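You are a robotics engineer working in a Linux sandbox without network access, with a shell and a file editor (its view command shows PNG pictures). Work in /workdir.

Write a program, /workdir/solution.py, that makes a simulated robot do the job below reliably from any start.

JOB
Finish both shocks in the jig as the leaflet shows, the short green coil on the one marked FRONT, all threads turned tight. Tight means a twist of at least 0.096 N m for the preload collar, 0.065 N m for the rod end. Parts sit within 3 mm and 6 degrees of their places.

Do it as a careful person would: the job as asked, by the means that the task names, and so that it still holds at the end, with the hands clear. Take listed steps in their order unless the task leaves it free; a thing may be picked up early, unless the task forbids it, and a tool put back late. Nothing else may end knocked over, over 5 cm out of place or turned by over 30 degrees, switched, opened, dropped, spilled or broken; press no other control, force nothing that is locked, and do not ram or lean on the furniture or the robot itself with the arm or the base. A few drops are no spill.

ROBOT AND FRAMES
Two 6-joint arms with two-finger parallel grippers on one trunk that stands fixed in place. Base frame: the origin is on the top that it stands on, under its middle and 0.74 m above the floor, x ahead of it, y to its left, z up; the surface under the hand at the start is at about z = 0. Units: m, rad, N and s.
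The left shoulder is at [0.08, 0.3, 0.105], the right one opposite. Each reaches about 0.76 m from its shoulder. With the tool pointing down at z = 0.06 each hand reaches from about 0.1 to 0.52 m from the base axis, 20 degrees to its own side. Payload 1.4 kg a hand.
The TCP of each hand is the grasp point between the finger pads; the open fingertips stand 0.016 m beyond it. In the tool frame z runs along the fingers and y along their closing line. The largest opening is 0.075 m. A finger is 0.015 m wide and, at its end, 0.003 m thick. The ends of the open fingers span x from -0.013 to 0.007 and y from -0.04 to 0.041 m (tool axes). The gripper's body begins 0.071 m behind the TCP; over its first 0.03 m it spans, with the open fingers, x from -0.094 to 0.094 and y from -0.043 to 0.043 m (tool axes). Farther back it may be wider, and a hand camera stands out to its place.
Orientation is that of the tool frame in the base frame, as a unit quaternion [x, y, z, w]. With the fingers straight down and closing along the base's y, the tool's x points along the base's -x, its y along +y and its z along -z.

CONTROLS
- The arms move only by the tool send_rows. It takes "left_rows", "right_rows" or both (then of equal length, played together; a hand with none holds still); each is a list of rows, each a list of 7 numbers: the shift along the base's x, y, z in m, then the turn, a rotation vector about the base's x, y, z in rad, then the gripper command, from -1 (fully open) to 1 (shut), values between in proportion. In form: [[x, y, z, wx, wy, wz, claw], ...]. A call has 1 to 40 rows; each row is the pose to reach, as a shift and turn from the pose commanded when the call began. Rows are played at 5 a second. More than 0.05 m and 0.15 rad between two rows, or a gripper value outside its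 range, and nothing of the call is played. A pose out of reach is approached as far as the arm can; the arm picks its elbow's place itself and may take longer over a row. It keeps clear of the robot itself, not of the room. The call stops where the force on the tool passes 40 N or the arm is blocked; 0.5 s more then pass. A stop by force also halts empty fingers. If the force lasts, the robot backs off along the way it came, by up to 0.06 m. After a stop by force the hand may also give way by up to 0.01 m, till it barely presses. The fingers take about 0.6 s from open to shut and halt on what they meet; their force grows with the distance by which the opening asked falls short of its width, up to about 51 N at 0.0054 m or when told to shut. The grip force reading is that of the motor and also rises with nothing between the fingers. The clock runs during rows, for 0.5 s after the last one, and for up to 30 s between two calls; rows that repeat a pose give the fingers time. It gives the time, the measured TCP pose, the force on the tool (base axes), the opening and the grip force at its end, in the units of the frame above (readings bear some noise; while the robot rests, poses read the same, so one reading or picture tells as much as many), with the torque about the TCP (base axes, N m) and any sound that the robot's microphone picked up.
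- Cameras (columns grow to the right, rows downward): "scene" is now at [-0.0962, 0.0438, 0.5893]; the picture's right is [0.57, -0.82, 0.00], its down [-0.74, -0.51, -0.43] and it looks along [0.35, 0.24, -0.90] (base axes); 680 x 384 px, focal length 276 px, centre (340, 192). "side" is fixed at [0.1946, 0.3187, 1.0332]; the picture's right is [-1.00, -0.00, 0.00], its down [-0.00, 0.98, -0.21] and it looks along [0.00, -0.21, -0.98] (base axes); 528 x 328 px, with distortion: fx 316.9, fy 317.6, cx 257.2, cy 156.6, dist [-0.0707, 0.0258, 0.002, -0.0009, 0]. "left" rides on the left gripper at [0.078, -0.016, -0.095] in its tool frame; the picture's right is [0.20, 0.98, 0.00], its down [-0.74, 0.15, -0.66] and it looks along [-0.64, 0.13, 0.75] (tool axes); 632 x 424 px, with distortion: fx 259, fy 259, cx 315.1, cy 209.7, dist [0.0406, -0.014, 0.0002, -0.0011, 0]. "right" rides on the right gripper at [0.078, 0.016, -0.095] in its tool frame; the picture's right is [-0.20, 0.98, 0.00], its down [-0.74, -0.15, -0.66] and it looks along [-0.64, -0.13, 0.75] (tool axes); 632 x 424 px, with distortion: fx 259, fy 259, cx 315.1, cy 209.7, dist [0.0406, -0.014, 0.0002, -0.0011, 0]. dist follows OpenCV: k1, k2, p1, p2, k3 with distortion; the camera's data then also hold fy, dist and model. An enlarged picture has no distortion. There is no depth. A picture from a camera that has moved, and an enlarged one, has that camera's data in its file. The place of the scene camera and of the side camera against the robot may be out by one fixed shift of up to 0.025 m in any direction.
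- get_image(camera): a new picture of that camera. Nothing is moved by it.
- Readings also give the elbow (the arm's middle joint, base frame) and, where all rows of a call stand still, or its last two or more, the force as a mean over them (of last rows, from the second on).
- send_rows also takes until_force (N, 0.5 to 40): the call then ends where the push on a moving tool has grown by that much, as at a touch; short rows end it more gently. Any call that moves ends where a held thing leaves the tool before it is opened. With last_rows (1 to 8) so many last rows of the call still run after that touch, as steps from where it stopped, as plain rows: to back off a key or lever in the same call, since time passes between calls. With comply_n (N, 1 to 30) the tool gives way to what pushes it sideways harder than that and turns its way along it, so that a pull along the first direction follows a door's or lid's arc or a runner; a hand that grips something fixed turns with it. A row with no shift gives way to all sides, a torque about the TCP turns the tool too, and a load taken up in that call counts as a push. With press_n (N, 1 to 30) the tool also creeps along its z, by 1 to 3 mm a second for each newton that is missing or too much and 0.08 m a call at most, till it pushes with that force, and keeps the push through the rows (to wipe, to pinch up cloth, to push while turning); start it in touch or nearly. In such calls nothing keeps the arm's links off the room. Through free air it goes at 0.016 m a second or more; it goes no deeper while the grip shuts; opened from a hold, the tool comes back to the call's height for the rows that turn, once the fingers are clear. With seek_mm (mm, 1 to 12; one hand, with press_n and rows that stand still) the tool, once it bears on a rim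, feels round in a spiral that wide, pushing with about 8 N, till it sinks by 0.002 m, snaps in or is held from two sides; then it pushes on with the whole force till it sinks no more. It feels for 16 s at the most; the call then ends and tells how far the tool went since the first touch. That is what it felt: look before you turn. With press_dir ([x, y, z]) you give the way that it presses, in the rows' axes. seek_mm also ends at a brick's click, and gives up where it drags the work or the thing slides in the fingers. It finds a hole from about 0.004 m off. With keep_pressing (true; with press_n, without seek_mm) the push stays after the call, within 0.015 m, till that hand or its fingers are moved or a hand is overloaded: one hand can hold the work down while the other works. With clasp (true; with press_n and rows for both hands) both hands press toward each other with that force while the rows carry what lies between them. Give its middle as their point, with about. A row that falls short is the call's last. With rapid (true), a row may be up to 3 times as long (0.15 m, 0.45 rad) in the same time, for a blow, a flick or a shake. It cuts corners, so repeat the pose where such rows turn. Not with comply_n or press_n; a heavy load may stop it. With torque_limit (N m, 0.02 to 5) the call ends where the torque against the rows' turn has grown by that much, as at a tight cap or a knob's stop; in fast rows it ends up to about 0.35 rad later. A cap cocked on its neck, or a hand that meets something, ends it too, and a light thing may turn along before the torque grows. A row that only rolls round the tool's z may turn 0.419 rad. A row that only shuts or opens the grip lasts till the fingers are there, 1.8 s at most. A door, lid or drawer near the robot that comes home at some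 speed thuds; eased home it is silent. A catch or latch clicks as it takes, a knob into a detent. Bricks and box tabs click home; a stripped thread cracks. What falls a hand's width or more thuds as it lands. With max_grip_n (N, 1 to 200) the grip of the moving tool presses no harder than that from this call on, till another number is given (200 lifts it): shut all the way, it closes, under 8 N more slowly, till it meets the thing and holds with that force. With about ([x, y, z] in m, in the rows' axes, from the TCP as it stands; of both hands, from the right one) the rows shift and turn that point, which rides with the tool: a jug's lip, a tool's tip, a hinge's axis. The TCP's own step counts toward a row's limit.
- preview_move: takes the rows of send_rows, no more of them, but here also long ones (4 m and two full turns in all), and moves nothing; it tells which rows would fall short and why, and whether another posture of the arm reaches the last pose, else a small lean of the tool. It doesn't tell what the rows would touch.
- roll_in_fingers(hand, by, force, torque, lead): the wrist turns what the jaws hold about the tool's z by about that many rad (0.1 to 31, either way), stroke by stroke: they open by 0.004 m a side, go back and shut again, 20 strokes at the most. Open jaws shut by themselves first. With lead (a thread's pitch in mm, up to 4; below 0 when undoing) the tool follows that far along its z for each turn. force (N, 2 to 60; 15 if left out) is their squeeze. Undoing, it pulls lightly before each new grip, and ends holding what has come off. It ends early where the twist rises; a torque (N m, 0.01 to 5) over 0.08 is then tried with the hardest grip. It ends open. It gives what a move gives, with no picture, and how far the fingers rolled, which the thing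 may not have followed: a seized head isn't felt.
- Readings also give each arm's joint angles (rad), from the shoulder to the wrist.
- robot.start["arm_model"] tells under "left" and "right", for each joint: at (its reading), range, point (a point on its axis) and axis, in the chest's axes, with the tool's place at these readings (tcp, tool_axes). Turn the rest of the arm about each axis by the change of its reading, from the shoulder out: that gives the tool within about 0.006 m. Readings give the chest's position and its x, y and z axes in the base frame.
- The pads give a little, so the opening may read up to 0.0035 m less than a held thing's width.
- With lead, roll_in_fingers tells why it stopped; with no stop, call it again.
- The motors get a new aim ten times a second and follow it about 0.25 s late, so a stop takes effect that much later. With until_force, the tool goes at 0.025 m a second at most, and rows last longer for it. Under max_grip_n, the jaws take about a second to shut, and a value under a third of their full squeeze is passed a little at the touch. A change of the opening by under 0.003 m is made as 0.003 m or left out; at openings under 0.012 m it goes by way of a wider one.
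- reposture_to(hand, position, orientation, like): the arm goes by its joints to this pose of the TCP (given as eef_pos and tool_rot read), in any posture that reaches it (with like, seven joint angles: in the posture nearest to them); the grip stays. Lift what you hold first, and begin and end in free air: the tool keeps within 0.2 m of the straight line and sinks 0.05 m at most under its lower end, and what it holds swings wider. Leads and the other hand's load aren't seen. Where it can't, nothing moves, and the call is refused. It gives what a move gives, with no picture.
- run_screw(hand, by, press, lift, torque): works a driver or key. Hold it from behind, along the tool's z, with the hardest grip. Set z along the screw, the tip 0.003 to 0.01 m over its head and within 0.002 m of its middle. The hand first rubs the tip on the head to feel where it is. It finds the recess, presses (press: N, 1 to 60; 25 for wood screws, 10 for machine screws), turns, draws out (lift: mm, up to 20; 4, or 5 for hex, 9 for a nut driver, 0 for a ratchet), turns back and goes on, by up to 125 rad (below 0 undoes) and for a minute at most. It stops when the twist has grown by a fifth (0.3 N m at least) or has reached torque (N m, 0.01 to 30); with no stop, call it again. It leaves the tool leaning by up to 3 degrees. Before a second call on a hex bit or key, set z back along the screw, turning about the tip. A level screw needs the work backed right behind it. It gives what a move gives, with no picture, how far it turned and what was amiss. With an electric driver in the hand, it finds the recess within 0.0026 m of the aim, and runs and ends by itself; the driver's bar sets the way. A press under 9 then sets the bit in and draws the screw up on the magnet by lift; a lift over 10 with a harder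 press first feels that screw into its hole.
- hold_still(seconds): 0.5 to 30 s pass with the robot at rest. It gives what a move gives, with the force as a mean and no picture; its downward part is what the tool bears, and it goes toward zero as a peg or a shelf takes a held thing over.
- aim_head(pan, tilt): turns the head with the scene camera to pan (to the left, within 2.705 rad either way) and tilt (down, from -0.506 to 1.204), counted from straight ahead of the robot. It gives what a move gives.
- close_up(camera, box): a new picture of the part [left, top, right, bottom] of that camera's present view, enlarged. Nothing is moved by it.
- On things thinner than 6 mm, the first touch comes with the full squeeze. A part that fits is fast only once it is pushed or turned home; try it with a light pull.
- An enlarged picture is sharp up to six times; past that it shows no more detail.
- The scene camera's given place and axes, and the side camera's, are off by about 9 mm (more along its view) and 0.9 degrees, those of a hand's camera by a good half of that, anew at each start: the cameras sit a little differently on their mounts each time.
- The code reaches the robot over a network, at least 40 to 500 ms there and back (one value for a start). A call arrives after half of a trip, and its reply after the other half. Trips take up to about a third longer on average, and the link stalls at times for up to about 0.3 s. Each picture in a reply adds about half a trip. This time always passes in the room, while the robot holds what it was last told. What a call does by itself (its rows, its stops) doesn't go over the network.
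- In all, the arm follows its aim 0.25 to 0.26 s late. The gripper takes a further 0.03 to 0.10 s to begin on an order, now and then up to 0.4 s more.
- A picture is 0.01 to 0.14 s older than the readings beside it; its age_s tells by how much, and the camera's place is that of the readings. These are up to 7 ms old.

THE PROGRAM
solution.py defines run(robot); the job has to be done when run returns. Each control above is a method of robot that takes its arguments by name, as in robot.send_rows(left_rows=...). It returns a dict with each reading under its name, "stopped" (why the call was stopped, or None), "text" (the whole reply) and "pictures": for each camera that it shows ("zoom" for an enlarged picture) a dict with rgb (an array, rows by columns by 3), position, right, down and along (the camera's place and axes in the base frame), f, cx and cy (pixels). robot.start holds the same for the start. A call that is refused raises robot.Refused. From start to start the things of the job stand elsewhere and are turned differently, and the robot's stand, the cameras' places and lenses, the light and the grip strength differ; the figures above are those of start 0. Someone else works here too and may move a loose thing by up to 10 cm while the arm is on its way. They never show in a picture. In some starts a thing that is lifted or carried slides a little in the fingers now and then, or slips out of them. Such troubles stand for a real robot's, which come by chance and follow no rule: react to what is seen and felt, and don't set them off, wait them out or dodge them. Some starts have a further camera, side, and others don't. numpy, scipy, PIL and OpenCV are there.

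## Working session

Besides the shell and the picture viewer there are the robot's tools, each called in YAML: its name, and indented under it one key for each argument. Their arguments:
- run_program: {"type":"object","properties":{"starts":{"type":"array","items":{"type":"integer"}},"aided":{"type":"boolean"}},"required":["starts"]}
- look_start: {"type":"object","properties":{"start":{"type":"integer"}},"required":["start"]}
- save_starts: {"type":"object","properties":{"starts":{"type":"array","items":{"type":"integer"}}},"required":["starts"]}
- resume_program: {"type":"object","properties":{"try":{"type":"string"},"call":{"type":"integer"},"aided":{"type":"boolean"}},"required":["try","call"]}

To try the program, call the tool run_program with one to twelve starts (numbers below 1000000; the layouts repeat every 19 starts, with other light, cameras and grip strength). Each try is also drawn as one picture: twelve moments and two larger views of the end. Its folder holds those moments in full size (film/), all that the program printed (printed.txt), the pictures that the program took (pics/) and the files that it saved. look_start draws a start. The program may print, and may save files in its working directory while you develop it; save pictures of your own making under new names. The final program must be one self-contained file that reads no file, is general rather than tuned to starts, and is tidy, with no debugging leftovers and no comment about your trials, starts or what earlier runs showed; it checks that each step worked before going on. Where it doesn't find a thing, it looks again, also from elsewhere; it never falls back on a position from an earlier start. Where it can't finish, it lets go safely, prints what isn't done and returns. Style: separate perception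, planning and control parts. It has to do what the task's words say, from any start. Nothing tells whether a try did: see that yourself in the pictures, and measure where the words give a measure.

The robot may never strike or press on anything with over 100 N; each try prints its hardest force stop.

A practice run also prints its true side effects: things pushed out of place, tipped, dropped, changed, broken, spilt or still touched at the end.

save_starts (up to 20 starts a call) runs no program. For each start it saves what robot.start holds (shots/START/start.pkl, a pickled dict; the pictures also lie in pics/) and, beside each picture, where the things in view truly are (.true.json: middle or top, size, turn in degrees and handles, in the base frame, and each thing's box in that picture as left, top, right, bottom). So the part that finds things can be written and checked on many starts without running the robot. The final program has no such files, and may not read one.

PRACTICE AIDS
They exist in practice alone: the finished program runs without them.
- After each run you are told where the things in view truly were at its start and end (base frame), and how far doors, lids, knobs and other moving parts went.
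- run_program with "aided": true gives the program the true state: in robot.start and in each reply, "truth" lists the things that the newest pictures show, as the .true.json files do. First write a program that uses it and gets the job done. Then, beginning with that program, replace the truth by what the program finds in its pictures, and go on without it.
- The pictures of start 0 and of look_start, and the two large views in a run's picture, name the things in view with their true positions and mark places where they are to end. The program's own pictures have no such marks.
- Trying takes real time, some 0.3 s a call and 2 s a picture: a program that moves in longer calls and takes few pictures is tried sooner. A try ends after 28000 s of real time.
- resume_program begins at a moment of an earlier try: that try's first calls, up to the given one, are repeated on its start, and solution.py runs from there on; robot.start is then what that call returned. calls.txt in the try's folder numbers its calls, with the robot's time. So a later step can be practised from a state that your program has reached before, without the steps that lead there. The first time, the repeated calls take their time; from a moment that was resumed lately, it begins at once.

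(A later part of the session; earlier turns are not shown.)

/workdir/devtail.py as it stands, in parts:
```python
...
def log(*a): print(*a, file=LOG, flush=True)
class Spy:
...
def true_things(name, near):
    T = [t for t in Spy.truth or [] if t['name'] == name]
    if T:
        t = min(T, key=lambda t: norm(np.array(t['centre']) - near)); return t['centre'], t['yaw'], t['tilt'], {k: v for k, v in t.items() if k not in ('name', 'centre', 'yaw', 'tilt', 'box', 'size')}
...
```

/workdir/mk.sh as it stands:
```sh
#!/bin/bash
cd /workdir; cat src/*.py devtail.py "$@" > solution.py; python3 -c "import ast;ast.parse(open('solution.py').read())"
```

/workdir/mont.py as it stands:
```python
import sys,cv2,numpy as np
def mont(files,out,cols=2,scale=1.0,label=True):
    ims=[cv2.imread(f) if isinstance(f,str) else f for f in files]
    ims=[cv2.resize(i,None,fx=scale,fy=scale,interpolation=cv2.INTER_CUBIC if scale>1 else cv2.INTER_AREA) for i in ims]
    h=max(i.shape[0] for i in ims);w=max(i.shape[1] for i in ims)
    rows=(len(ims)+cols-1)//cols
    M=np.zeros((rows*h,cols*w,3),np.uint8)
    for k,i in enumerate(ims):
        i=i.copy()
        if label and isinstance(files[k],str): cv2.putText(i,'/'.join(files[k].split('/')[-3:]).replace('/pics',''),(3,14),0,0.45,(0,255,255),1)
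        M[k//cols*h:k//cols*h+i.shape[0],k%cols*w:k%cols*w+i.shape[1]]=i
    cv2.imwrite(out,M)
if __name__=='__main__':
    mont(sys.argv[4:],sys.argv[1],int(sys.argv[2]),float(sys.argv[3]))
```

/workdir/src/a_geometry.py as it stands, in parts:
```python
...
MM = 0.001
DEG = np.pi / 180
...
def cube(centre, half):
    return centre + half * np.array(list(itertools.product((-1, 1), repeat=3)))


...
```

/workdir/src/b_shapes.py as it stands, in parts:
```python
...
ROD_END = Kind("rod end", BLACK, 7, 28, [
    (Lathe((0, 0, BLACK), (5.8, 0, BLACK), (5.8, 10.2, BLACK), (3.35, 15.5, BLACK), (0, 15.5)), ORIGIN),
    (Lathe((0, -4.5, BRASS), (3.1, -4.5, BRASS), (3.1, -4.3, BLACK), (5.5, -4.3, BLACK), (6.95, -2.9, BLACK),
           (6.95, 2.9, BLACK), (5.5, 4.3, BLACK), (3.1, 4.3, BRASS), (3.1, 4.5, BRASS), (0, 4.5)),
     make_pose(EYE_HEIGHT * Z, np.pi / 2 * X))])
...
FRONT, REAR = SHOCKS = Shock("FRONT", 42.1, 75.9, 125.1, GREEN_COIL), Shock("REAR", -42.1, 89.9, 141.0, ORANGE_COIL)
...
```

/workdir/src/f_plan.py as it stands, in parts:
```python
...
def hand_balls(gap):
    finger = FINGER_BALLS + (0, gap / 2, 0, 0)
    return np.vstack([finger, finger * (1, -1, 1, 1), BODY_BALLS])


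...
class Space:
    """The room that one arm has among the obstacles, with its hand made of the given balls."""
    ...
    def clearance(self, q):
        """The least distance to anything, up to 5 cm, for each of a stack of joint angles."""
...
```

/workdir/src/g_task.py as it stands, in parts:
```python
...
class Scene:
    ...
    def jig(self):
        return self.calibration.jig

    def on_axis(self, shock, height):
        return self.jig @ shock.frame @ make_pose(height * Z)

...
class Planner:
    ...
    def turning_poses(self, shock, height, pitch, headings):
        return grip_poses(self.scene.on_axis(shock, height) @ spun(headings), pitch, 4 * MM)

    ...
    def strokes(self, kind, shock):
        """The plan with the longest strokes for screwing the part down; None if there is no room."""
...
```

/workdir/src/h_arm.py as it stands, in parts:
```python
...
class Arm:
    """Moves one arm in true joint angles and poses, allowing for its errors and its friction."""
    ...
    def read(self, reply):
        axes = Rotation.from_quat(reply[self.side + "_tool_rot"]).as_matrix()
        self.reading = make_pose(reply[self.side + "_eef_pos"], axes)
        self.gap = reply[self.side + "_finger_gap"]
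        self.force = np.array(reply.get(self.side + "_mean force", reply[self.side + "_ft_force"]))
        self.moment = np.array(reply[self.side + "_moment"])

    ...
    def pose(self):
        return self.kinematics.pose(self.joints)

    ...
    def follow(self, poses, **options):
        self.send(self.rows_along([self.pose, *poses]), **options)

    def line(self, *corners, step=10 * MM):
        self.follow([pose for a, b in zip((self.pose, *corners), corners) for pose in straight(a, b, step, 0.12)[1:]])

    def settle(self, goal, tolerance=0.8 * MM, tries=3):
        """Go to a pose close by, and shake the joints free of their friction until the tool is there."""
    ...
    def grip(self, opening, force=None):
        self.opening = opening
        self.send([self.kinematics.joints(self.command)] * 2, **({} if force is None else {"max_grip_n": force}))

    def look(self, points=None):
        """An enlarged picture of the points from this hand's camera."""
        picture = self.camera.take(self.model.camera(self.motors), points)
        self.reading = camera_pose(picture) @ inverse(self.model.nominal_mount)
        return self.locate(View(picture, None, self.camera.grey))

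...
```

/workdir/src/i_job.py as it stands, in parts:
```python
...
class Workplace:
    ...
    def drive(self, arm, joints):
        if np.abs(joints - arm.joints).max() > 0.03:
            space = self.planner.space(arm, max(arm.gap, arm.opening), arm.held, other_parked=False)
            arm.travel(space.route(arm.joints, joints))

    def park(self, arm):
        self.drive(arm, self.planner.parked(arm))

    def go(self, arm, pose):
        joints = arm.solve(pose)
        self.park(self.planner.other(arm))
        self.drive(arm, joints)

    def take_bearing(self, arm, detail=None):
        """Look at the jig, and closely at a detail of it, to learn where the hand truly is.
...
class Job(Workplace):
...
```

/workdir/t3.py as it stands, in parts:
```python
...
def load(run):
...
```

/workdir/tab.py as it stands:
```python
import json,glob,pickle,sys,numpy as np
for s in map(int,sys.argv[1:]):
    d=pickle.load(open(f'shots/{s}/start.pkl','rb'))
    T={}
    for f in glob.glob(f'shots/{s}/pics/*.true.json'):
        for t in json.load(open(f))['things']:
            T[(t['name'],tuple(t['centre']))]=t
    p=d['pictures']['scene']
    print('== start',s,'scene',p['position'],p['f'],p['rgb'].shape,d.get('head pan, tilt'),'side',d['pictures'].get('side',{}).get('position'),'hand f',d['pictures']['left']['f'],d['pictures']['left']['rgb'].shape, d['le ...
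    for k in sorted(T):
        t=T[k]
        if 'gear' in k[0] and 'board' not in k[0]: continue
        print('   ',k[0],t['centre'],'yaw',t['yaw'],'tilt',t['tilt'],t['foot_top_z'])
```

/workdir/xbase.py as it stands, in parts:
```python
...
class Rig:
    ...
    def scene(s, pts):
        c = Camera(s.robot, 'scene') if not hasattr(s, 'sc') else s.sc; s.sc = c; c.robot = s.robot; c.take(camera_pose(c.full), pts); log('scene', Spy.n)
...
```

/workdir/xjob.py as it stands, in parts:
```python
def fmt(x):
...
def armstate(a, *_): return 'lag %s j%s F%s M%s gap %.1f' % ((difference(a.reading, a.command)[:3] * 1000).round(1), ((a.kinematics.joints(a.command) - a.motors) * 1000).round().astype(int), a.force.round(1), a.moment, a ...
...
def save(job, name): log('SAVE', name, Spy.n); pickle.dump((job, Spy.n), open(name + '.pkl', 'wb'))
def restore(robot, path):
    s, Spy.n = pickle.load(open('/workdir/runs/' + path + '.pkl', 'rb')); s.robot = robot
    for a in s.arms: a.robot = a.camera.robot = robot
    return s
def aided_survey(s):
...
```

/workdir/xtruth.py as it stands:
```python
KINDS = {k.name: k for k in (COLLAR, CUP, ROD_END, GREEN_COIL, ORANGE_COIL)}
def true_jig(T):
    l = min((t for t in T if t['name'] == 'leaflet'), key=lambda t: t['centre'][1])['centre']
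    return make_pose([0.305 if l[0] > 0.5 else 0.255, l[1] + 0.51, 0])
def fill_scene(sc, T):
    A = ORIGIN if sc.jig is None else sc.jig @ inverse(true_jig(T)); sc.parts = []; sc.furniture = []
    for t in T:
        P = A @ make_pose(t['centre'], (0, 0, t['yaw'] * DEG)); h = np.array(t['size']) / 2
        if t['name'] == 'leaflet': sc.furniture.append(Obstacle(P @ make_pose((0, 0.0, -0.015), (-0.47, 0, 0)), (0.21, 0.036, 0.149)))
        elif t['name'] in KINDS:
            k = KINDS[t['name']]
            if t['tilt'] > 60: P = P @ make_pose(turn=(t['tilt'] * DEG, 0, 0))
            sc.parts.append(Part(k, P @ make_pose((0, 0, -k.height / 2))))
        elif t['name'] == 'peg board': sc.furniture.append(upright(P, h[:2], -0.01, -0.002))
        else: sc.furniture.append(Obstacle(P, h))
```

resume_program:
  try: "023_start5"
  call: 351
  aided: true

```text
start 5: the program ran to its end; ended at 932 s after 31 calls; force stops 0; side effects: none; picture: runs/024_start5/film.png
truly, at the start (base frame, m): short green coil middle [0.301, -0.211, 0.042], turned -78.0 degrees; spring cup middle [0.148, -0.252, 0.006], turned 17.0 degrees; long orange coil middle [0.21, 0.186, 0.042], turned -85.0 degrees; spring cup middle [0.115, -0.109, 0.006], turned -169.0 degrees; preload collar middle [0.302, -0.352, 0.005], turned -33.0 degrees; rod end middle [0.353, -0.345, 0.006], turned 163.0 degrees; preload collar middle [0.262, -0.063, 0.005], turned 70.0 degrees; rod end middle [0.196, -0.046, 0.006], turned -13.0 degrees; peg board middle [0.273, -0.256, 0.01], turned -96.0 degrees; stripped gear middle [0.309, -0.435, 0.02], turned -90.0 degrees; mug middle [0.57, 0.3, 0.048], turned 130.0 degrees; leaflet middle [0.514, -0.112, 0.133], turned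 -80.0 degrees; gear board middle [0.265, -0.435, 0.011], turned -90.0 degrees; new gear middle [0.221, -0.435, 0.02], turned -90.0 degrees; peg board middle [0.285, 0.088, 0.01], turned -90.0 degrees; leaflet middle [0.529, -0.6, 0.133], turned -90.0 degrees
truly, at the end (base frame, m): short green coil middle [0.305, -0.048, 0.075], turned -139.0 degrees; spring cup middle [0.305, -0.132, 0.129], turned -49.0 degrees; long orange coil middle [0.305, -0.132, 0.083], turned -157.0 degrees; spring cup middle [0.382, 0.001, 0.006], turned -43.0 degrees; preload collar middle [0.305, -0.132, 0.037], turned -82.0 degrees; rod end middle [0.305, -0.132, 0.152], turned 59.0 degrees; preload collar middle [0.305, -0.048, 0.037], turned 64.0 degrees; rod end middle [0.196, -0.046, 0.006], turned -13.0 degrees; peg board middle [0.273, -0.256, 0.01], turned -96.0 degrees; leaflet middle [0.514, -0.112, 0.133], turned -80.0 degrees; new gear middle [0.221, -0.435, 0.02], turned -90.0 degrees; gear board middle [0.265, -0.435, 0.011], turned -90.0 degrees; peg board middle [0.285, 0.088, 0.01], turned -90.0 degrees; leaflet middle [0.529, -0.6, 0.133], turned -90.0 degrees
```

```bash
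cd /workdir && grep -v "fit_part" runs/024_start5/log.txt | cut -c1-170
```

```text
353 take_bearing  -> leftFit(0.48,15,<[296.5 -89.5   0.1] z[-0. -0.  1.]>)
354 check_hold left -> rod end<[21.1 -0.5 11.9] z[-1.    0.02  0.05]>([0.308, -0.132, 0.175], 60.0, 2, {'foot
355 settle  -> [ 0.2  0.4  1.8 -0.3  0.1  0.1]
358 take_bearing  -> rightFit(0.59,157,<[296.3 -90.9  -1. ] z[0.02 0.02 1.  ]>)
360 take_bearing  -> leftFit(0.62,76,<[295.5 -94.6   1.2] z[0.01 0.01 1.  ]>)
  361 SIGHT 0.62 106 rel <[-0.5  1.7  5.1] z[-0.01  0.01  1.  ]> ([0.307, -0.132, 0.163], 60.0, 2, {'foot
367 settle  -> [ 0.5 -0.2  1.3 -0.4 -0.1  0.2]
369 take_bearing  -> leftFit(0.60,77,<[295.  -93.2   0.1] z[0.   0.01 1.  ]>)
  370 SIGHT 0.53 85 rel <[ 3.6 -2.5  3.3] z[-0.02  0.02  1.  ]> ([0.309, -0.135, 0.16], 60.0, 2, {'foot_
371 follow  -> lag [ 1.9 -1.1  9. ] j[ -3   5  10  16  -2 -12] F[ 0.4 -1.   0. ] M[ 0.   -0.03 -0.02] gap 13.2 part <[ 293.8 -133.4  138.9] z[ 0.03 -0.    1.  ]>
373 take_bearing  -> leftFit(0.66,78,<[294.9 -93.7  -0.4] z[0.   0.01 1.  ]>)
  374 SIGHT 0.56 96 rel <[ 2.3 -0.7 -1.6] z[-0.02  0.02  1.  ]> ([0.308, -0.133, 0.156], 60.0, 1, {'foot
375 follow  -> lag [0.2 1.5 7.1] j[ 0 15 -1  4  2 -7] F[0.1 1.9 1. ] M[ 0.02 -0.02  0.02] gap 13.2 part <[ 292.6 -132.3  136. ] z[ 0.03 -0.    1.  ]>
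377 take_bearing  -> leftFit(0.65,61,<[296.7 -93.9   0.6] z[0.01 0.01 1.  ]>)
  378 SIGHT 0.43 74 rel <[-2.4  1.  -5.6] z[ 0.04 -0.02  1.  ]> ([0.305, -0.132, 0.152], 60.0, 0, {'foot
379 follow  -> lag [-2.3  0.8  0.6] j[  4   0 -14  30  -1  -2] F[-2.7  3.5 -1.5] M[-0.16  0.06 -0.04] gap 13.2 part <[ 293.2 -130.9  136.2] z[ 0.03 -0.    1.  ]>
TRUE released 381 ([0.305, -0.132, 0.152], 59.0, 0, {'foot_top_z': [0.138, 0.166]})
382 follow  -> lag [-0.9  0.2 -4.2] j[ 2 -4 -7  2 -1 -1] F[-0.8 -0.6 -1.6] M[-0.06 -0.05  0.07] gap 25.2
SAVE rodon 382
```

```bash
cd /workdir && python3 mont.py v/m.png 3 0.67 runs/024_start5/views/{357,o360,o361,359,o377,o378}.png
```

```text
(no output)
```

View /workdir/v/m.png

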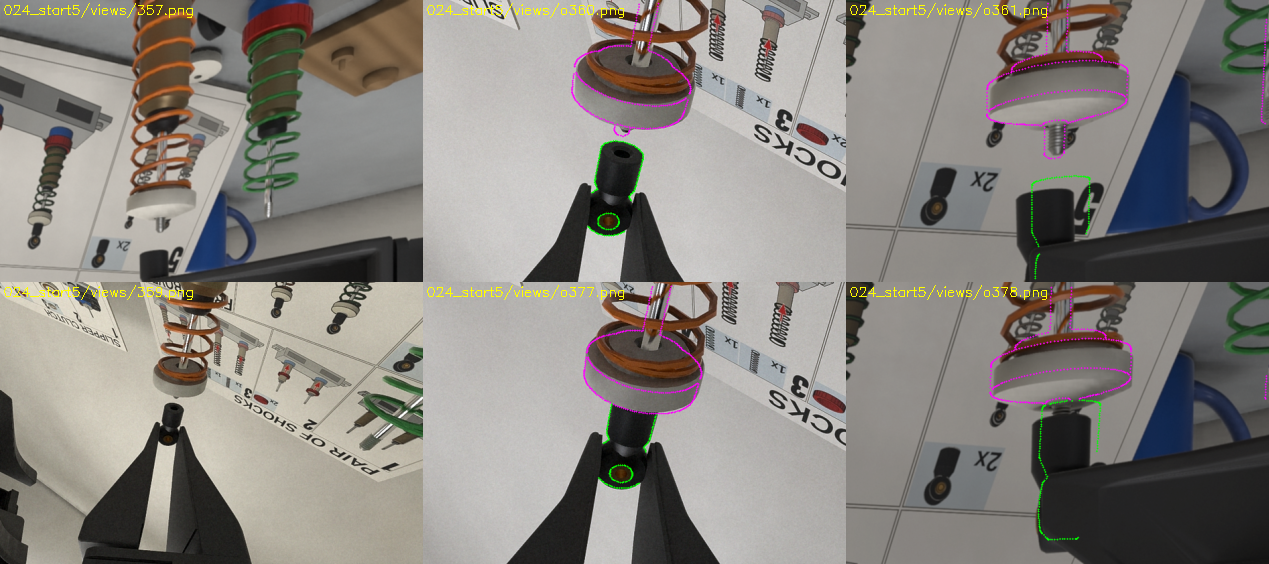

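```bash
cd /workdir
cat > x8.py <<'E'
def run(robot):
    robot = Spy(robot); s = restore(robot, '024_start5/rodon'); shock = REAR; kind = ROD_END
    good = pickle.load(open('/workdir/runs/023_start5/rodheld.pkl', 'rb'))[0]
    s.calibration = s.scene.calibration = good.calibration
    for a, b in zip(s.arms, good.arms): a.model = b.model
    def tr(tag):
        arm.look(cube(s.scene.on_axis(shock, shock.tip)[:3, 3], 0.025)); p = s.scene.on_axis(shock, shock.tip)[:3, 3]
        t = true_things('rod end', p); log('TRUE', tag, Spy.n, t[:3], true_things('spring cup', p)[:3]); return t[1] * DEG
    try:
        plan = s.planner.strokes(kind, shock); log(fmt(plan)); arm = plan.arm; plan.height += 3 * MM
        def poses(first, last): return s.planner.turning_poses(shock, plan.height, plan.pitch, np.linspace(first, last, 2 + int(abs(last - first) / 0.135)))
        first, last = plan.headings[[0, -1]]; at = 59 * DEG
        def way_in(): return s.planner.way_in(shock, plan.height, plan.pitch, [at])[0]
        arm.opening = 24 * MM; s.go(arm, way_in()[0]); s.take_bearing(arm); arm.settle(way_in()[0], 2 * MM, 2); tr('over')
        arm.line(way_in()[1]); s.take_bearing(arm); arm.settle(way_in()[1]); tight = False
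        for k in range(14):
            arm.grip(0, 15); P = poses(at, last)[1:]
            for part in np.array_split(np.arange(len(P)), 3):
                arm.follow(P[part])
                if arm.moment[2] > 0.2: tight = True; break
            if tight: save(s, 'tight'); break
            arm.grip(24 * MM); yaw = tr(k); at = first - (first - yaw) % np.pi; save(s, 'k%d' % k)
            arm.follow(poses(last, at))
        tr('end')
    except Exception: log(traceback.format_exc()[-600:])
E
./mk.sh xtruth.py xjob.py x8.py
```

```text
(no output)
```

resume_program:
  try: "024_start5"
  call: 382
  aided: true

```text
start 5: the program ran to its end; ended at 1179 s after 96 calls; force stops 0; side effects: none; picture: runs/025_start5/film.png
truly, at the start (base frame, m): short green coil middle [0.301, -0.211, 0.042], turned -78.0 degrees; spring cup middle [0.148, -0.252, 0.006], turned 17.0 degrees; long orange coil middle [0.21, 0.186, 0.042], turned -85.0 degrees; spring cup middle [0.115, -0.109, 0.006], turned -169.0 degrees; preload collar middle [0.302, -0.352, 0.005], turned -33.0 degrees; rod end middle [0.353, -0.345, 0.006], turned 163.0 degrees; preload collar middle [0.262, -0.063, 0.005], turned 70.0 degrees; rod end middle [0.196, -0.046, 0.006], turned -13.0 degrees; peg board middle [0.273, -0.256, 0.01], turned -96.0 degrees; stripped gear middle [0.309, -0.435, 0.02], turned -90.0 degrees; mug middle [0.57, 0.3, 0.048], turned 130.0 degrees; leaflet middle [0.514, -0.112, 0.133], turned -80.0 degrees; gear board middle [0.265, -0.435, 0.011], turned -90.0 degrees; new gear middle [0.221, -0.435, 0.02], turned -90.0 degrees; peg board middle [0.285, 0.088, 0.01], turned -90.0 degrees; leaflet middle [0.529, -0.6, 0.133], turned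 -90.0 degrees
truly, at the end (base frame, m): short green coil middle [0.305, -0.048, 0.075], turned -139.0 degrees; spring cup middle [0.305, -0.132, 0.128], turned -51.0 degrees; long orange coil middle [0.305, -0.132, 0.083], turned -157.0 degrees; spring cup middle [0.382, 0.001, 0.006], turned -43.0 degrees; preload collar middle [0.305, -0.132, 0.037], turned -82.0 degrees; rod end middle [0.305, -0.132, 0.148], turned 60.0 degrees; preload collar middle [0.305, -0.048, 0.037], turned 64.0 degrees; rod end middle [0.196, -0.046, 0.006], turned -13.0 degrees; leaflet middle [0.514, -0.112, 0.133], turned -80.0 degrees; peg board middle [0.273, -0.256, 0.01], turned -96.0 degrees; peg board middle [0.285, 0.088, 0.01], turned -90.0 degrees; mug middle [0.57, 0.3, 0.048], turned 130.0 degrees; stripped gear middle [0.309, -0.435, 0.02], turned -90.0 degrees; gear board middle [0.265, -0.435, 0.011], turned -90.0 degrees; new gear middle [0.221, -0.435, 0.02], turned -90.0 degrees
```

```bash
cd /workdir && grep -v "fit_part\|SAVE" runs/025_start5/log.txt | sed 's/follow  -> lag \[[^]]*\]//' | cut -c1-130 | head -70
```

```text
Strokes(right p10 [130. -60.])
385 take_bearing  -> rightFit(0.83,89,<[297.2 -87.8   0.3] z[0.01 0.01 1.  ]>)
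387 settle  -> [ 0.6  0.1 -0.4 -0.1  0.  -0.1]
TRUE over 388 ([0.305, -0.132, 0.152], 59.0, 0) ([0.305, -0.132, 0.129], -49.0, 4)
389  j[-1  7 -5  5  3  7] F[ 0.1 -0.9 -0.4] M[0.03 0.   0.04] gap 24.0
390 take_bearing  -> rightFit(0.84,76,<[297.2 -88.5  -0.1] z[0.01 0.   1.  ]>)
391 settle  -> [-0.5 -0.3  0.4  0.1 -0.2  0.1]
393  j[-3 -2  2  3  1  6] F[-1.7 -0.7  0.5] M[0.05 0.01 0.07] gap 7.8
394  j[-2 -4  3  5  3  6] F[-1.2  0.1  0.8] M[ 0.02 -0.06  0.07] gap 7.7
395  j[-3 -6  8  1  0  1] F[0.4 0.3 1.1] M[-0.01 -0.04  0.04] gap 7.7
TRUE 0 397 ([0.305, -0.132, 0.152], -60.0, 0) ([0.305, -0.132, 0.129], -49.0, 4)
398  j[  3  -8   6   2  -5 -11] F[ 1.8  0.5 -0.8] M[-0.01 -0.02 -0.01] gap 23.6
400  j[-2 -3  2 -4  6  8] F[-1.2  0.3 -0.4] M[-0.02  0.08  0.02] gap 7.8
401  j[-3 -6  1  7  0 10] F[-1.1 -2.4 -2.1] M[0.16 0.   0.05] gap 7.8
402  j[ 1 -9  7  3 -1  4] F[3.9 1.7 2.5] M[ 0.01 -0.04  0.05] gap 7.8
TRUE 1 404 ([0.305, -0.132, 0.152], 120.0, 0) ([0.305, -0.132, 0.129], -49.0, 4)
405  j[ 3 -8  5  2 -2 -4] F[-0.8 -0.5 -0.1] M[ 0.01 -0.04  0.  ] gap 23.8
407  j[-4 -2  2 -5  4  8] F[0.3 1.1 0.4] M[0.05 0.11 0.08] gap 7.8
408  j[-4 -6  4  6  0  6] F[2.4 0.1 1.5] M[0.02 0.   0.06] gap 7.8
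409  j[ 0 -9  8  2  1 10] F[2.6 1.  1. ] M[ 0.09 -0.04  0.06] gap 7.8
TRUE 2 411 ([0.305, -0.132, 0.151], -60.0, 0) ([0.305, -0.132, 0.129], -49.0, 4)
412  j[ 2 -9  8  0 -5 -2] F[1.  1.5 1.3] M[-0.04 -0.02 -0.05] gap 23.8
414  j[-4 -4  4 -4  6 11] F[-1.6 -1.6 -0.2] M[0.07 0.04 0.05] gap 7.8
415  j[-4 -9  5  7  0  7] F[1.7 0.8 2.2] M[0.11 0.02 0.08] gap 7.8
416  j[  1 -11  10  -1  -3   8] F[ 0.1 -0.4 -0.4] M[ 0.02 -0.02  0.07] gap 7.8
TRUE 3 418 ([0.305, -0.132, 0.151], 120.0, 0) ([0.305, -0.132, 0.129], -49.0, 4)
419  j[-1 -7  5  0 -6 -7] F[-2.  -1.2 -1.7] M[ 0.03 -0.05  0.01] gap 23.8
421  j[-2 -2  2 -3  6 10] F[0.3 0.6 0. ] M[-0.07  0.07  0.03] gap 7.7
422  j[-2 -8  6  6  1 11] F[0.8 0.4 0. ] M[0.05 0.04 0.07] gap 7.7
423  j[  0 -10   9   1  -2  10] F[2.9 0.7 2.8] M[0.03 0.02 0.09] gap 7.7
TRUE 4 425 ([0.305, -0.132, 0.151], -60.0, 0) ([0.305, -0.132, 0.129], -49.0, 4)
426  j[ 2 -9  9  1 -2 -7] F[-1.1 -0.7 -0.4] M[ 0.02 -0.02 -0.03] gap 23.6
428  j[-4 -3  4 -7  1  6] F[-0.8 -0.5  0. ] M[0.08 0.07 0.05] gap 7.7
429  j[-2 -7  4  4  1  6] F[-0.4  0.5 -1.4] M[ 0.07 -0.05  0.02] gap 7.7
430  j[ -1 -10   9   1   1   5] F[0.1 0.9 0.5] M[ 0.   -0.03  0.02] gap 7.7
TRUE 5 432 ([0.305, -0.132, 0.15], 120.0, 0) ([0.305, -0.132, 0.129], -49.0, 4)
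433  j[ -1 -10  12  -3  -3  -7] F[-0.1 -0.4 -1.5] M[ 0.   -0.04 -0.05] gap 23.6
435  j[-5 -5  8 -8  3  8] F[-2.  -1.2  0.4] M[0.12 0.03 0.02] gap 7.4
436  j[-5 -8  9  4 -1  9] F[ 0.2 -1.2 -0.2] M[0.09 0.   0.06] gap 7.4
437  j[ 1 -8  8  2 -5 13] F[ 0.5 -0.5  0. ] M[-0.01 -0.02  0.06] gap 7.4
TRUE 6 439 ([0.305, -0.132, 0.15], -59.0, 0) ([0.305, -0.132, 0.129], -49.0, 4)
440  j[  2 -10  12  -4  -8  -6] F[-1.1 -0.4 -1.3] M[-0.01 -0.01 -0.03] gap 24.4
442  j[-4 -2  4 -4  3  7] F[ 0.4 -0.6 -0.1] M[0.   0.08 0.07] gap 7.6
443  j[-1 -8  7  5  2  9] F[-2.1 -0.8 -2.1] M[ 0.05 -0.06  0.04] gap 7.6
444  j[ 0 -7  9  1 -3 10] F[1.9 0.4 0.5] M[0.01 0.01 0.06] gap 7.6
TRUE 7 446 ([0.305, -0.132, 0.15], 120.0, 0) ([0.305, -0.132, 0.128], -50.0, 0)
447  j[ 3 -6  8 -2 -5 -6] F[4.1 1.9 2.6] M[-0.1  -0.01 -0.02] gap 23.6
449  j[-5 -3  6 -9 -1  4] F[ 0.3 -0.2  0.6] M[0.13 0.07 0.07] gap 7.4
450  j[-1 -4  2  6  3 13] F[0.7 0.2 0.1] M[ 0.   -0.05  0.05] gap 7.4
451  j[-1 -8 10  0 -1  9] F[3.  0.3 1.3] M[0.03 0.05 0.  ] gap 7.4
TRUE 8 453 ([0.305, -0.132, 0.149], -60.0, 0) ([0.305, -0.132, 0.128], -50.0, 0)
454  j[ 3 -7  8  3 -5 -6] F[1.4 0.9 0.6] M[-0.01 -0.03 -0.04] gap 24.4
456  j[-4 -3  5 -7  2  9] F[ 0.5  0.2 -0.9] M[-0.03  0.01  0.  ] gap 7.6
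457  j[-5 -6  6  4 -3  6] F[ 2.1 -0.1  1.4] M[ 0.11 -0.03  0.06] gap 7.6
458  j[  0 -10  11  -1  -2  12] F[ 0.9 -0.5 -0.4] M[-0.09 -0.05  0.02] gap 7.6
TRUE 9 460 ([0.305, -0.132, 0.149], 120.0, 0) ([0.305, -0.132, 0.128], -50.0, 0)
461  j[ 1 -8  9  3 -9 -9] F[1.5 0.4 0. ] M[-0.04  0.02 -0.02] gap 23.5
463  j[-3 -2  5 -7  4 10] F[-1.2 -1.4  0.1] M[0.12 0.03 0.06] gap 7.3
464  j[-5 -6  5  3 -2  6] F[-0.8 -0.9 -0.1] M[ 0.1  -0.03  0.  ] gap 7.3
465  j[  0 -11  13  -3   0   5] F[-0.1  0.2 -1.1] M[ 0.03 -0.07  0.03] gap 7.3
TRUE 10 467 ([0.305, -0.132, 0.149], -60.0, 0) ([0.305, -0.132, 0.128], -50.0, 0)
468  j[ 3 -9 14 -3 -4 -6] F[1.  1.1 0.2] M[-0.04  0.   -0.02] gap 24.3
470  j[-3 -1  4 -9  2  7] F[-1.4 -0.1  0.4] M[0.1  0.07 0.05] gap 7.4
471  j[-2 -6  6  1  4  8] F[2.  0.6 1.6] M[0.1  0.03 0.05] gap 7.3
472  j[-3 -9 12 -1 -1  7] F[3.1 2.9 3. ] M[0.13 0.06 0.07] gap 7.4
TRUE 11 474 ([0.305, -0.132, 0.148], 120.0, 0) ([0.305, -0.132, 0.128], -50.0, 0)
475  j[ 5 -9 12 -2 -4 -2] F[ 1.3 -0.3  1.7] M[-0.03 -0.02  0.  ] gap 24.4
477  j[-4 -3  7 -6  7 22] F[-1.2 -0.8 -0.4] M[-0.04  0.07  0.15] gap 7.3
  !! 478 send_rows stopped in row 8 (right hand): the held thing left the tool; the commanded pose is now the measured one ['stopp
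 478 SETBACK in follow: stopped in row 8 (right hand): the held thing left the tool; the commanded pose is now the measured one
```

```bash
cd /workdir
cat > x8.py <<'E'
def run(robot):
    robot = Spy(robot); s = restore(robot, '025_start5/k10'); shock = REAR; kind = ROD_END
    def tr(tag):
        arm.look(cube(s.scene.on_axis(shock, shock.tip)[:3, 3], 0.025)); p = s.scene.on_axis(shock, shock.tip)[:3, 3]
        t = true_things('rod end', p); log('TRUE', tag, Spy.n, t[:3]); return t[1] * DEG
    try:
        plan = s.planner.strokes(kind, shock); arm = plan.arm; plan.height += 3 * MM
        def poses(first, last, step=0.135): return s.planner.turning_poses(shock, plan.height, plan.pitch, np.linspace(first, last, 2 + int(abs(last - first) / step)))
        def heading(): return np.arctan2(-arm.pose[0, 1], arm.pose[1, 1]) - np.arctan2(s.scene.jig[1, 0], s.scene.jig[0, 0])
        first, last = plan.headings[[0, -1]]
        for force, limit, step in ((30, 0.1, 0.135), (30, 0.1, 0.135), (30, 0.1, 0.03), (30, 0.15, 0.03), (30, None, 0.03), (50, None, 0.03)):
            yaw = tr('before'); at = first - (first - yaw) % np.pi
            arm.follow(poses(heading(), at)); arm.settle(poses(at, at)[0], 1 * MM, 1); arm.grip(0, force); log('force', force, limit, step, armstate(arm))
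            try:
                if limit: arm.follow(poses(at, last if step > 0.1 else at - 0.5, step)[1:], torque_limit=limit)
                else:
                    for k in range(8): arm.follow(poses(at - k * 0.03, at - (k + 1) * 0.03)[1:])
            except Setback: log('stop', heading() / DEG, armstate(arm))
            tr('held'); arm.grip(24 * MM)
        tr('end')
    except Exception: log(traceback.format_exc()[-600:])
E
./mk.sh xtruth.py xjob.py x8.py
```

```text
(no output)
```

resume_program:
  try: "025_start5"
  call: 467
  aided: true

```text
start 5: the program ran to its end; ended at 1251 s after 57 calls; force stops 0; side effects: none; picture: runs/026_start5/film.png
truly, at the start (base frame, m): short green coil middle [0.301, -0.211, 0.042], turned -78.0 degrees; spring cup middle [0.148, -0.252, 0.006], turned 17.0 degrees; long orange coil middle [0.21, 0.186, 0.042], turned -85.0 degrees; spring cup middle [0.115, -0.109, 0.006], turned -169.0 degrees; preload collar middle [0.302, -0.352, 0.005], turned -33.0 degrees; rod end middle [0.353, -0.345, 0.006], turned 163.0 degrees; preload collar middle [0.262, -0.063, 0.005], turned 70.0 degrees; rod end middle [0.196, -0.046, 0.006], turned -13.0 degrees; peg board middle [0.273, -0.256, 0.01], turned -96.0 degrees; stripped gear middle [0.309, -0.435, 0.02], turned -90.0 degrees; mug middle [0.57, 0.3, 0.048], turned 130.0 degrees; leaflet middle [0.514, -0.112, 0.133], turned -80.0 degrees; gear board middle [0.265, -0.435, 0.011], turned -90.0 degrees; new gear middle [0.221, -0.435, 0.02], turned -90.0 degrees; peg board middle [0.285, 0.088, 0.01], turned -90.0 degrees; leaflet middle [0.529, -0.6, 0.133], turned -90.0 degrees
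truly, at the end (base frame, m): short green coil middle [0.305, -0.048, 0.075], turned -139.0 degrees; spring cup middle [0.305, -0.132, 0.128], turned -52.0 degrees; long orange coil middle [0.305, -0.132, 0.083], turned -158.0 degrees; spring cup middle [0.382, 0.001, 0.006], turned -43.0 degrees; preload collar middle [0.305, -0.132, 0.037], turned -82.0 degrees; rod end middle [0.305, -0.132, 0.148], turned 60.0 degrees; preload collar middle [0.305, -0.048, 0.037], turned 64.0 degrees; rod end middle [0.196, -0.046, 0.006], turned -13.0 degrees; peg board middle [0.273, -0.256, 0.01], turned -96.0 degrees; leaflet middle [0.514, -0.112, 0.133], turned -80.0 degrees; peg board middle [0.285, 0.088, 0.01], turned -90.0 degrees; stripped gear middle [0.309, -0.435, 0.02], turned -90.0 degrees; mug middle [0.57, 0.3, 0.048], turned 130.0 degrees; gear board middle [0.265, -0.435, 0.011], turned -90.0 degrees; new gear middle [0.221, -0.435, 0.02], turned -90.0 degrees
```

```bash
cd /workdir && grep -v "fit_part\|SAVE\|settle\|SETBACK" runs/026_start5/log.txt | sed 's/lag \[[^]]*\]//; s/follow  -> //; s/F\[[^]]*\]//' | cut -c1-150 | head -70; python3 mont.py v/m.png 3 0.6 $(ls runs/026_start5/views/*.png | sed -n '1p;3p;5p')
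```

```text
TRUE before 468 ([0.305, -0.132, 0.149], -60.0, 0)
469  j[ 4 -7 10 -4 -3 -5]  M[-0.02  0.   -0.03] gap 24.3
force 30 0.1 0.135  j[ 0 -1  1  3 -1  1]  M[ 0.   -0.03  0.04] gap 7.3
472  j[-4 -7 10  0 -7 10]  M[-0.03 -0.13  0.11] gap 7.4
TRUE held 473 ([0.305, -0.132, 0.148], 121.0, 0)
TRUE before 475 ([0.305, -0.132, 0.148], 121.0, 0)
476  j[ 5 -5  3  4 -4 -6]  M[-0.03 -0.04 -0.05] gap 24.4
force 30 0.1 0.135  j[1 0 0 1 1 0]  M[ 0.    0.1  -0.02] gap 7.4
  !! 479 send_rows stopped in row 6 (right hand): the torque grew by the amount asked; the commanded pose is now the measured one ['stopped in row 6 (
stop 87.13045403339481  j[0 0 0 0 0 0]  M[-0.04  0.01 -0.03] gap 7.5
TRUE held 480 ([0.305, -0.132, 0.148], 87.0, 0)
TRUE before 482 ([0.305, -0.132, 0.148], 87.0, 0)
483  j[ 1 -1  0  2  2  1]  M[-0.02 -0.03  0.  ] gap 24.5
force 30 0.1 0.03  j[ 0  0  0  1 -1  1]  M[-0.05  0.01 -0.01] gap 7.5
  !! 486 send_rows stopped in row 5 (right hand): the torque grew by the amount asked; the commanded pose is now the measured one ['stopped in row 5 (
stop 81.89809885130947  j[0 0 0 0 0 0]  M[ 0.07 -0.05  0.03] gap 7.5
TRUE held 487 ([0.305, -0.132, 0.148], 82.0, 0)
TRUE before 489 ([0.305, -0.132, 0.148], 82.0, 0)
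490  j[ 0 -2  0 -1 -4 -4]  M[ 0.05 -0.02 -0.02] gap 23.5
force 30 0.15 0.03  j[-2 -1  1  0 -5  1]  M[ 0.04 -0.02  0.02] gap 7.5
  !! 493 send_rows stopped in row 13 (right hand): the torque grew by the amount asked; the commanded pose is now the measured one ['stopped in row 13
stop 62.50572063489368  j[0 0 0 0 0 0]  M[ 0.02  0.   -0.01] gap 7.5
TRUE held 494 ([0.305, -0.132, 0.148], 63.0, 0)
TRUE before 496 ([0.305, -0.132, 0.148], 63.0, 0)
497  j[ 1  1 -4  1 -2  1]  M[-0.03  0.    0.  ] gap 23.5
force 30 None 0.03  j[ 0  0 -1  3 -2 -1]  M[-0.02  0.   -0.01] gap 7.5
500  j[-2 -5  3  2  5 19]  M[0.07 0.   0.09] gap 7.5
501  j[ 0 -5 -1  4  6 27]  M[0.1  0.04 0.16] gap 7.5
502  j[-3 -6  4 -4  6 25]  M[0.01 0.05 0.15] gap 7.5
503  j[-1 -5 -1  0  7 44]  M[-0.03  0.01  0.33] gap 7.6
504  j[-5 -4 -1 -3  5 41]  M[-0.06 -0.01  0.3 ] gap 7.7
505  j[-4 -1 -5  7  9 42]  M[-0.15  0.01  0.38] gap 7.8
506  j[-5 -3 -4  5  7 46]  M[0.06 0.06 0.42] gap 8.1
507  j[-6 -6 -1  2  8 51]  M[0.01 0.05 0.46] gap 8.3
TRUE held 508 ([0.305, -0.132, 0.148], 60.0, 0)
TRUE before 510 ([0.305, -0.132, 0.148], 60.0, 0)
511  j[ 3 -2 -1  6 -5 -5]  M[ 0.02  0.   -0.04] gap 24.3
force 50 None 0.03  j[-1 -2  1 -1 -4 -1]  M[ 0.1  -0.09 -0.06] gap 7.2
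514  j[-3 -6  2 -8  2 20]  M[-0.02 -0.03  0.17] gap 7.2
515  j[-5 -5 -1 -9  3 38]  M[ 0.   -0.1   0.31] gap 7.2
516  j[-5 -4 -2 -8  8 55]  M[ 0.03 -0.03  0.49] gap 7.3
517  j[ -8  -2  -3 -12   5  67]  M[-0.14 -0.05  0.63] gap 7.4
518  j[ -9  -5   2 -10   6  76]  M[-0.08 -0.08  0.72] gap 7.6
519  j[ -9  -5  -2 -13   7  80]  M[0.08 0.02 0.75] gap 7.7
520  j[-10  -4   2  -9   6  79]  M[-0.07  0.13  0.75] gap 8.3
521  j[-11   1  -5  -8   4  78]  M[0.   0.19 0.75] gap 8.4
TRUE held 522 ([0.305, -0.132, 0.148], 60.0, 0)
TRUE end 524 ([0.305, -0.132, 0.148], 60.0, 0)
```

View /workdir/v/m.png

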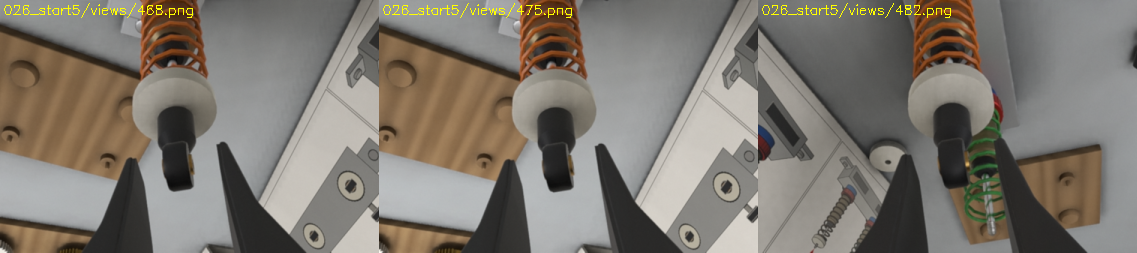

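```bash
cd /workdir
ls v | head -50; ls runs/00[1-4]*/ | head -40
```

```text
a.jpg
a.png
b.jpg
m.png
runs/002_start1/:
pics

runs/003_start1/:
calls.txt
film
film.png
pics
printed.txt
solution.py

runs/004_start18/:
calls.txt
film
film.png
log.pkl
pics
printed.txt
solution.py
```

```bash
cd /workdir && cat > t11.py <<'E'
exec(open('dv.py').read())
import types
rb=types.SimpleNamespace(start=pickle.load(open('shots/5/start.pkl','rb')));a=Arm(rb,'left');K=a.kinematics
sp=Space(K,[],hand_balls(.075))
for q in ((-.3,1.5,1.68),(-.45,1.6,1.68),(-.4,1.55,1.68),(-.5,1.65,1.4),(-.1,1.0,1.68),(0,.95,1.68),(-.2,1.0,1.68),(0,.8,1.68)):
    q=np.r_[0,q,0,0];P=K.pose(q);C=P@a.model.mount;print(q,'pitch %.0f'%(180-q[1:4].sum()/DEG),'tcp',P[::2,3]-(.06,0),'cam',C[::2,3]-(.06,0),sp.clearance(q[None]))
E
python3 t11.py; python3 tab.py $(seq 0 18) | grep "leaflet" | awk '{printf "%s%s%s ", $2,$3,$6}'
```

```text
[ 0.   -0.3   1.5   1.68  0.    0.  ] pitch 15 tcp [0.2  0.21] cam [0.1  0.28] [0.05]
[ 0.   -0.45  1.6   1.68  0.    0.  ] pitch 18 tcp [0.17 0.2 ] cam [0.06 0.27] [0.05]
[ 0.   -0.4   1.55  1.68  0.    0.  ] pitch 18 tcp [0.18 0.21] cam [0.08 0.28] [0.05]
[ 0.   -0.5   1.65  1.4   0.    0.  ] pitch 34 tcp [0.22 0.22] cam [0.1  0.25] [0.05]
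[ 0.   -0.1   1.    1.68  0.    0.  ] pitch 32 tcp [0.28 0.3 ] cam [0.17 0.34] [0.05]
[0.   0.   0.95 1.68 0.   0.  ] pitch 29 tcp [0.3  0.28] cam [0.19 0.33] [0.05]
[ 0.   -0.2   1.    1.68  0.    0.  ] pitch 38 tcp [0.26 0.32] cam [0.14 0.35] [0.05]
[0.   0.   0.8  1.68 0.   0.  ] pitch 38 tcp [0.31 0.33] cam [0.19 0.36] [0.05]
[0.529,-0.4,-90.0 [0.556,0.183,-85.0 [0.529,-0.5,-90.0 [0.536,0.049,-94.0 [0.484,-0.449,-91.0 [0.497,0.076,-84.0 [0.479,-0.5,-90.0 [0.514,0.028,-86.0 [0.529,-0.4,-90.0 [0.533,0.145,-94.0 [0.514,-0.112,-80.0 [0.529,-0.6,-90.0 [0.529,-0.5,-90.0 [0.534,-0.008,-87.0 [0.529,-0.5,-90.0 [0.535,0.02,-100.0 [0.529,-0.4,-90.0 [0.558,0.107,-95.0 [0.529,-0.55,-90.0 [0.549,0.007,-89.0 [0.529,-0.5,-90.0 [0.55,0.029,-85.0 [0.529,-0.5,-90.0 [0.546,0.081,-94.0 [0.483,-0.5,-91.0 [0.493,0.061,-97.0 [0.529,-0.6,-90.0 [0.556,-0.072,-87.0 [0.529,-0.4,-90.0 [0.538,0.128,-100.0 [0.472,-0.102,-88.0 [0.529,-0.6,-90.0 [0.487,0.014,-96.0 [0.529,-0.5,-90.0 [0.526,0.054,-90.0 [0.529,-0.5,-90.0 [0.529,-0.5,-90.0 [0.554,0.001,-90.0 
```

```bash
cd /workdir && cat > x9.py <<'E'
def run(robot):
    robot = Spy(robot); s = Job(robot); T = robot.start['truth']; rec = []
    try:
        for a in s.arms: s.park(a)
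        for a in s.arms:
            sg = np.sign(a.kinematics.base[1])
            for q in [(az, -0.3, 1.5, 1.68, 0, 0) for az in (0.9, 0.3, -0.3, -0.9, -1.5)] + [(az, -0.2, 1.0, 1.68, 0, 0) for az in (-1.0, -0.6, -0.2, 0.2)]:
                s.drive(a, np.array(q) * (sg, 1, 1, 1, 1, 1)); rec.append(a.look().n)
            s.park(a)
        aided_survey(s)
        l = max((t for t in T if t['name'] == 'leaflet'), key=lambda t: t['centre'][1])['centre']; a = s.arms[0]; s.park(s.arms[1])
        s.drive(a, np.array((-0.6, -0.2, 1.0, 1.3, 0, 0))); log('leaf', a.look(cube(np.array(l) - (0.02, 0.1, 0.05), 0.08)).n, a.look(cube(np.array(l) - (0.02, -0.1, 0.05), 0.08)).n)
        pickle.dump(dict(rec=rec, T=T, jig=s.scene.jig, errors=[a.model.errors for a in s.arms], start={k: v for k, v in robot.start.items()}), open('survey.pkl', 'wb'))
    except Exception: log(traceback.format_exc()[-600:])
E
./mk.sh xtruth.py xjob.py x9.py
```

```text
(no output)
```

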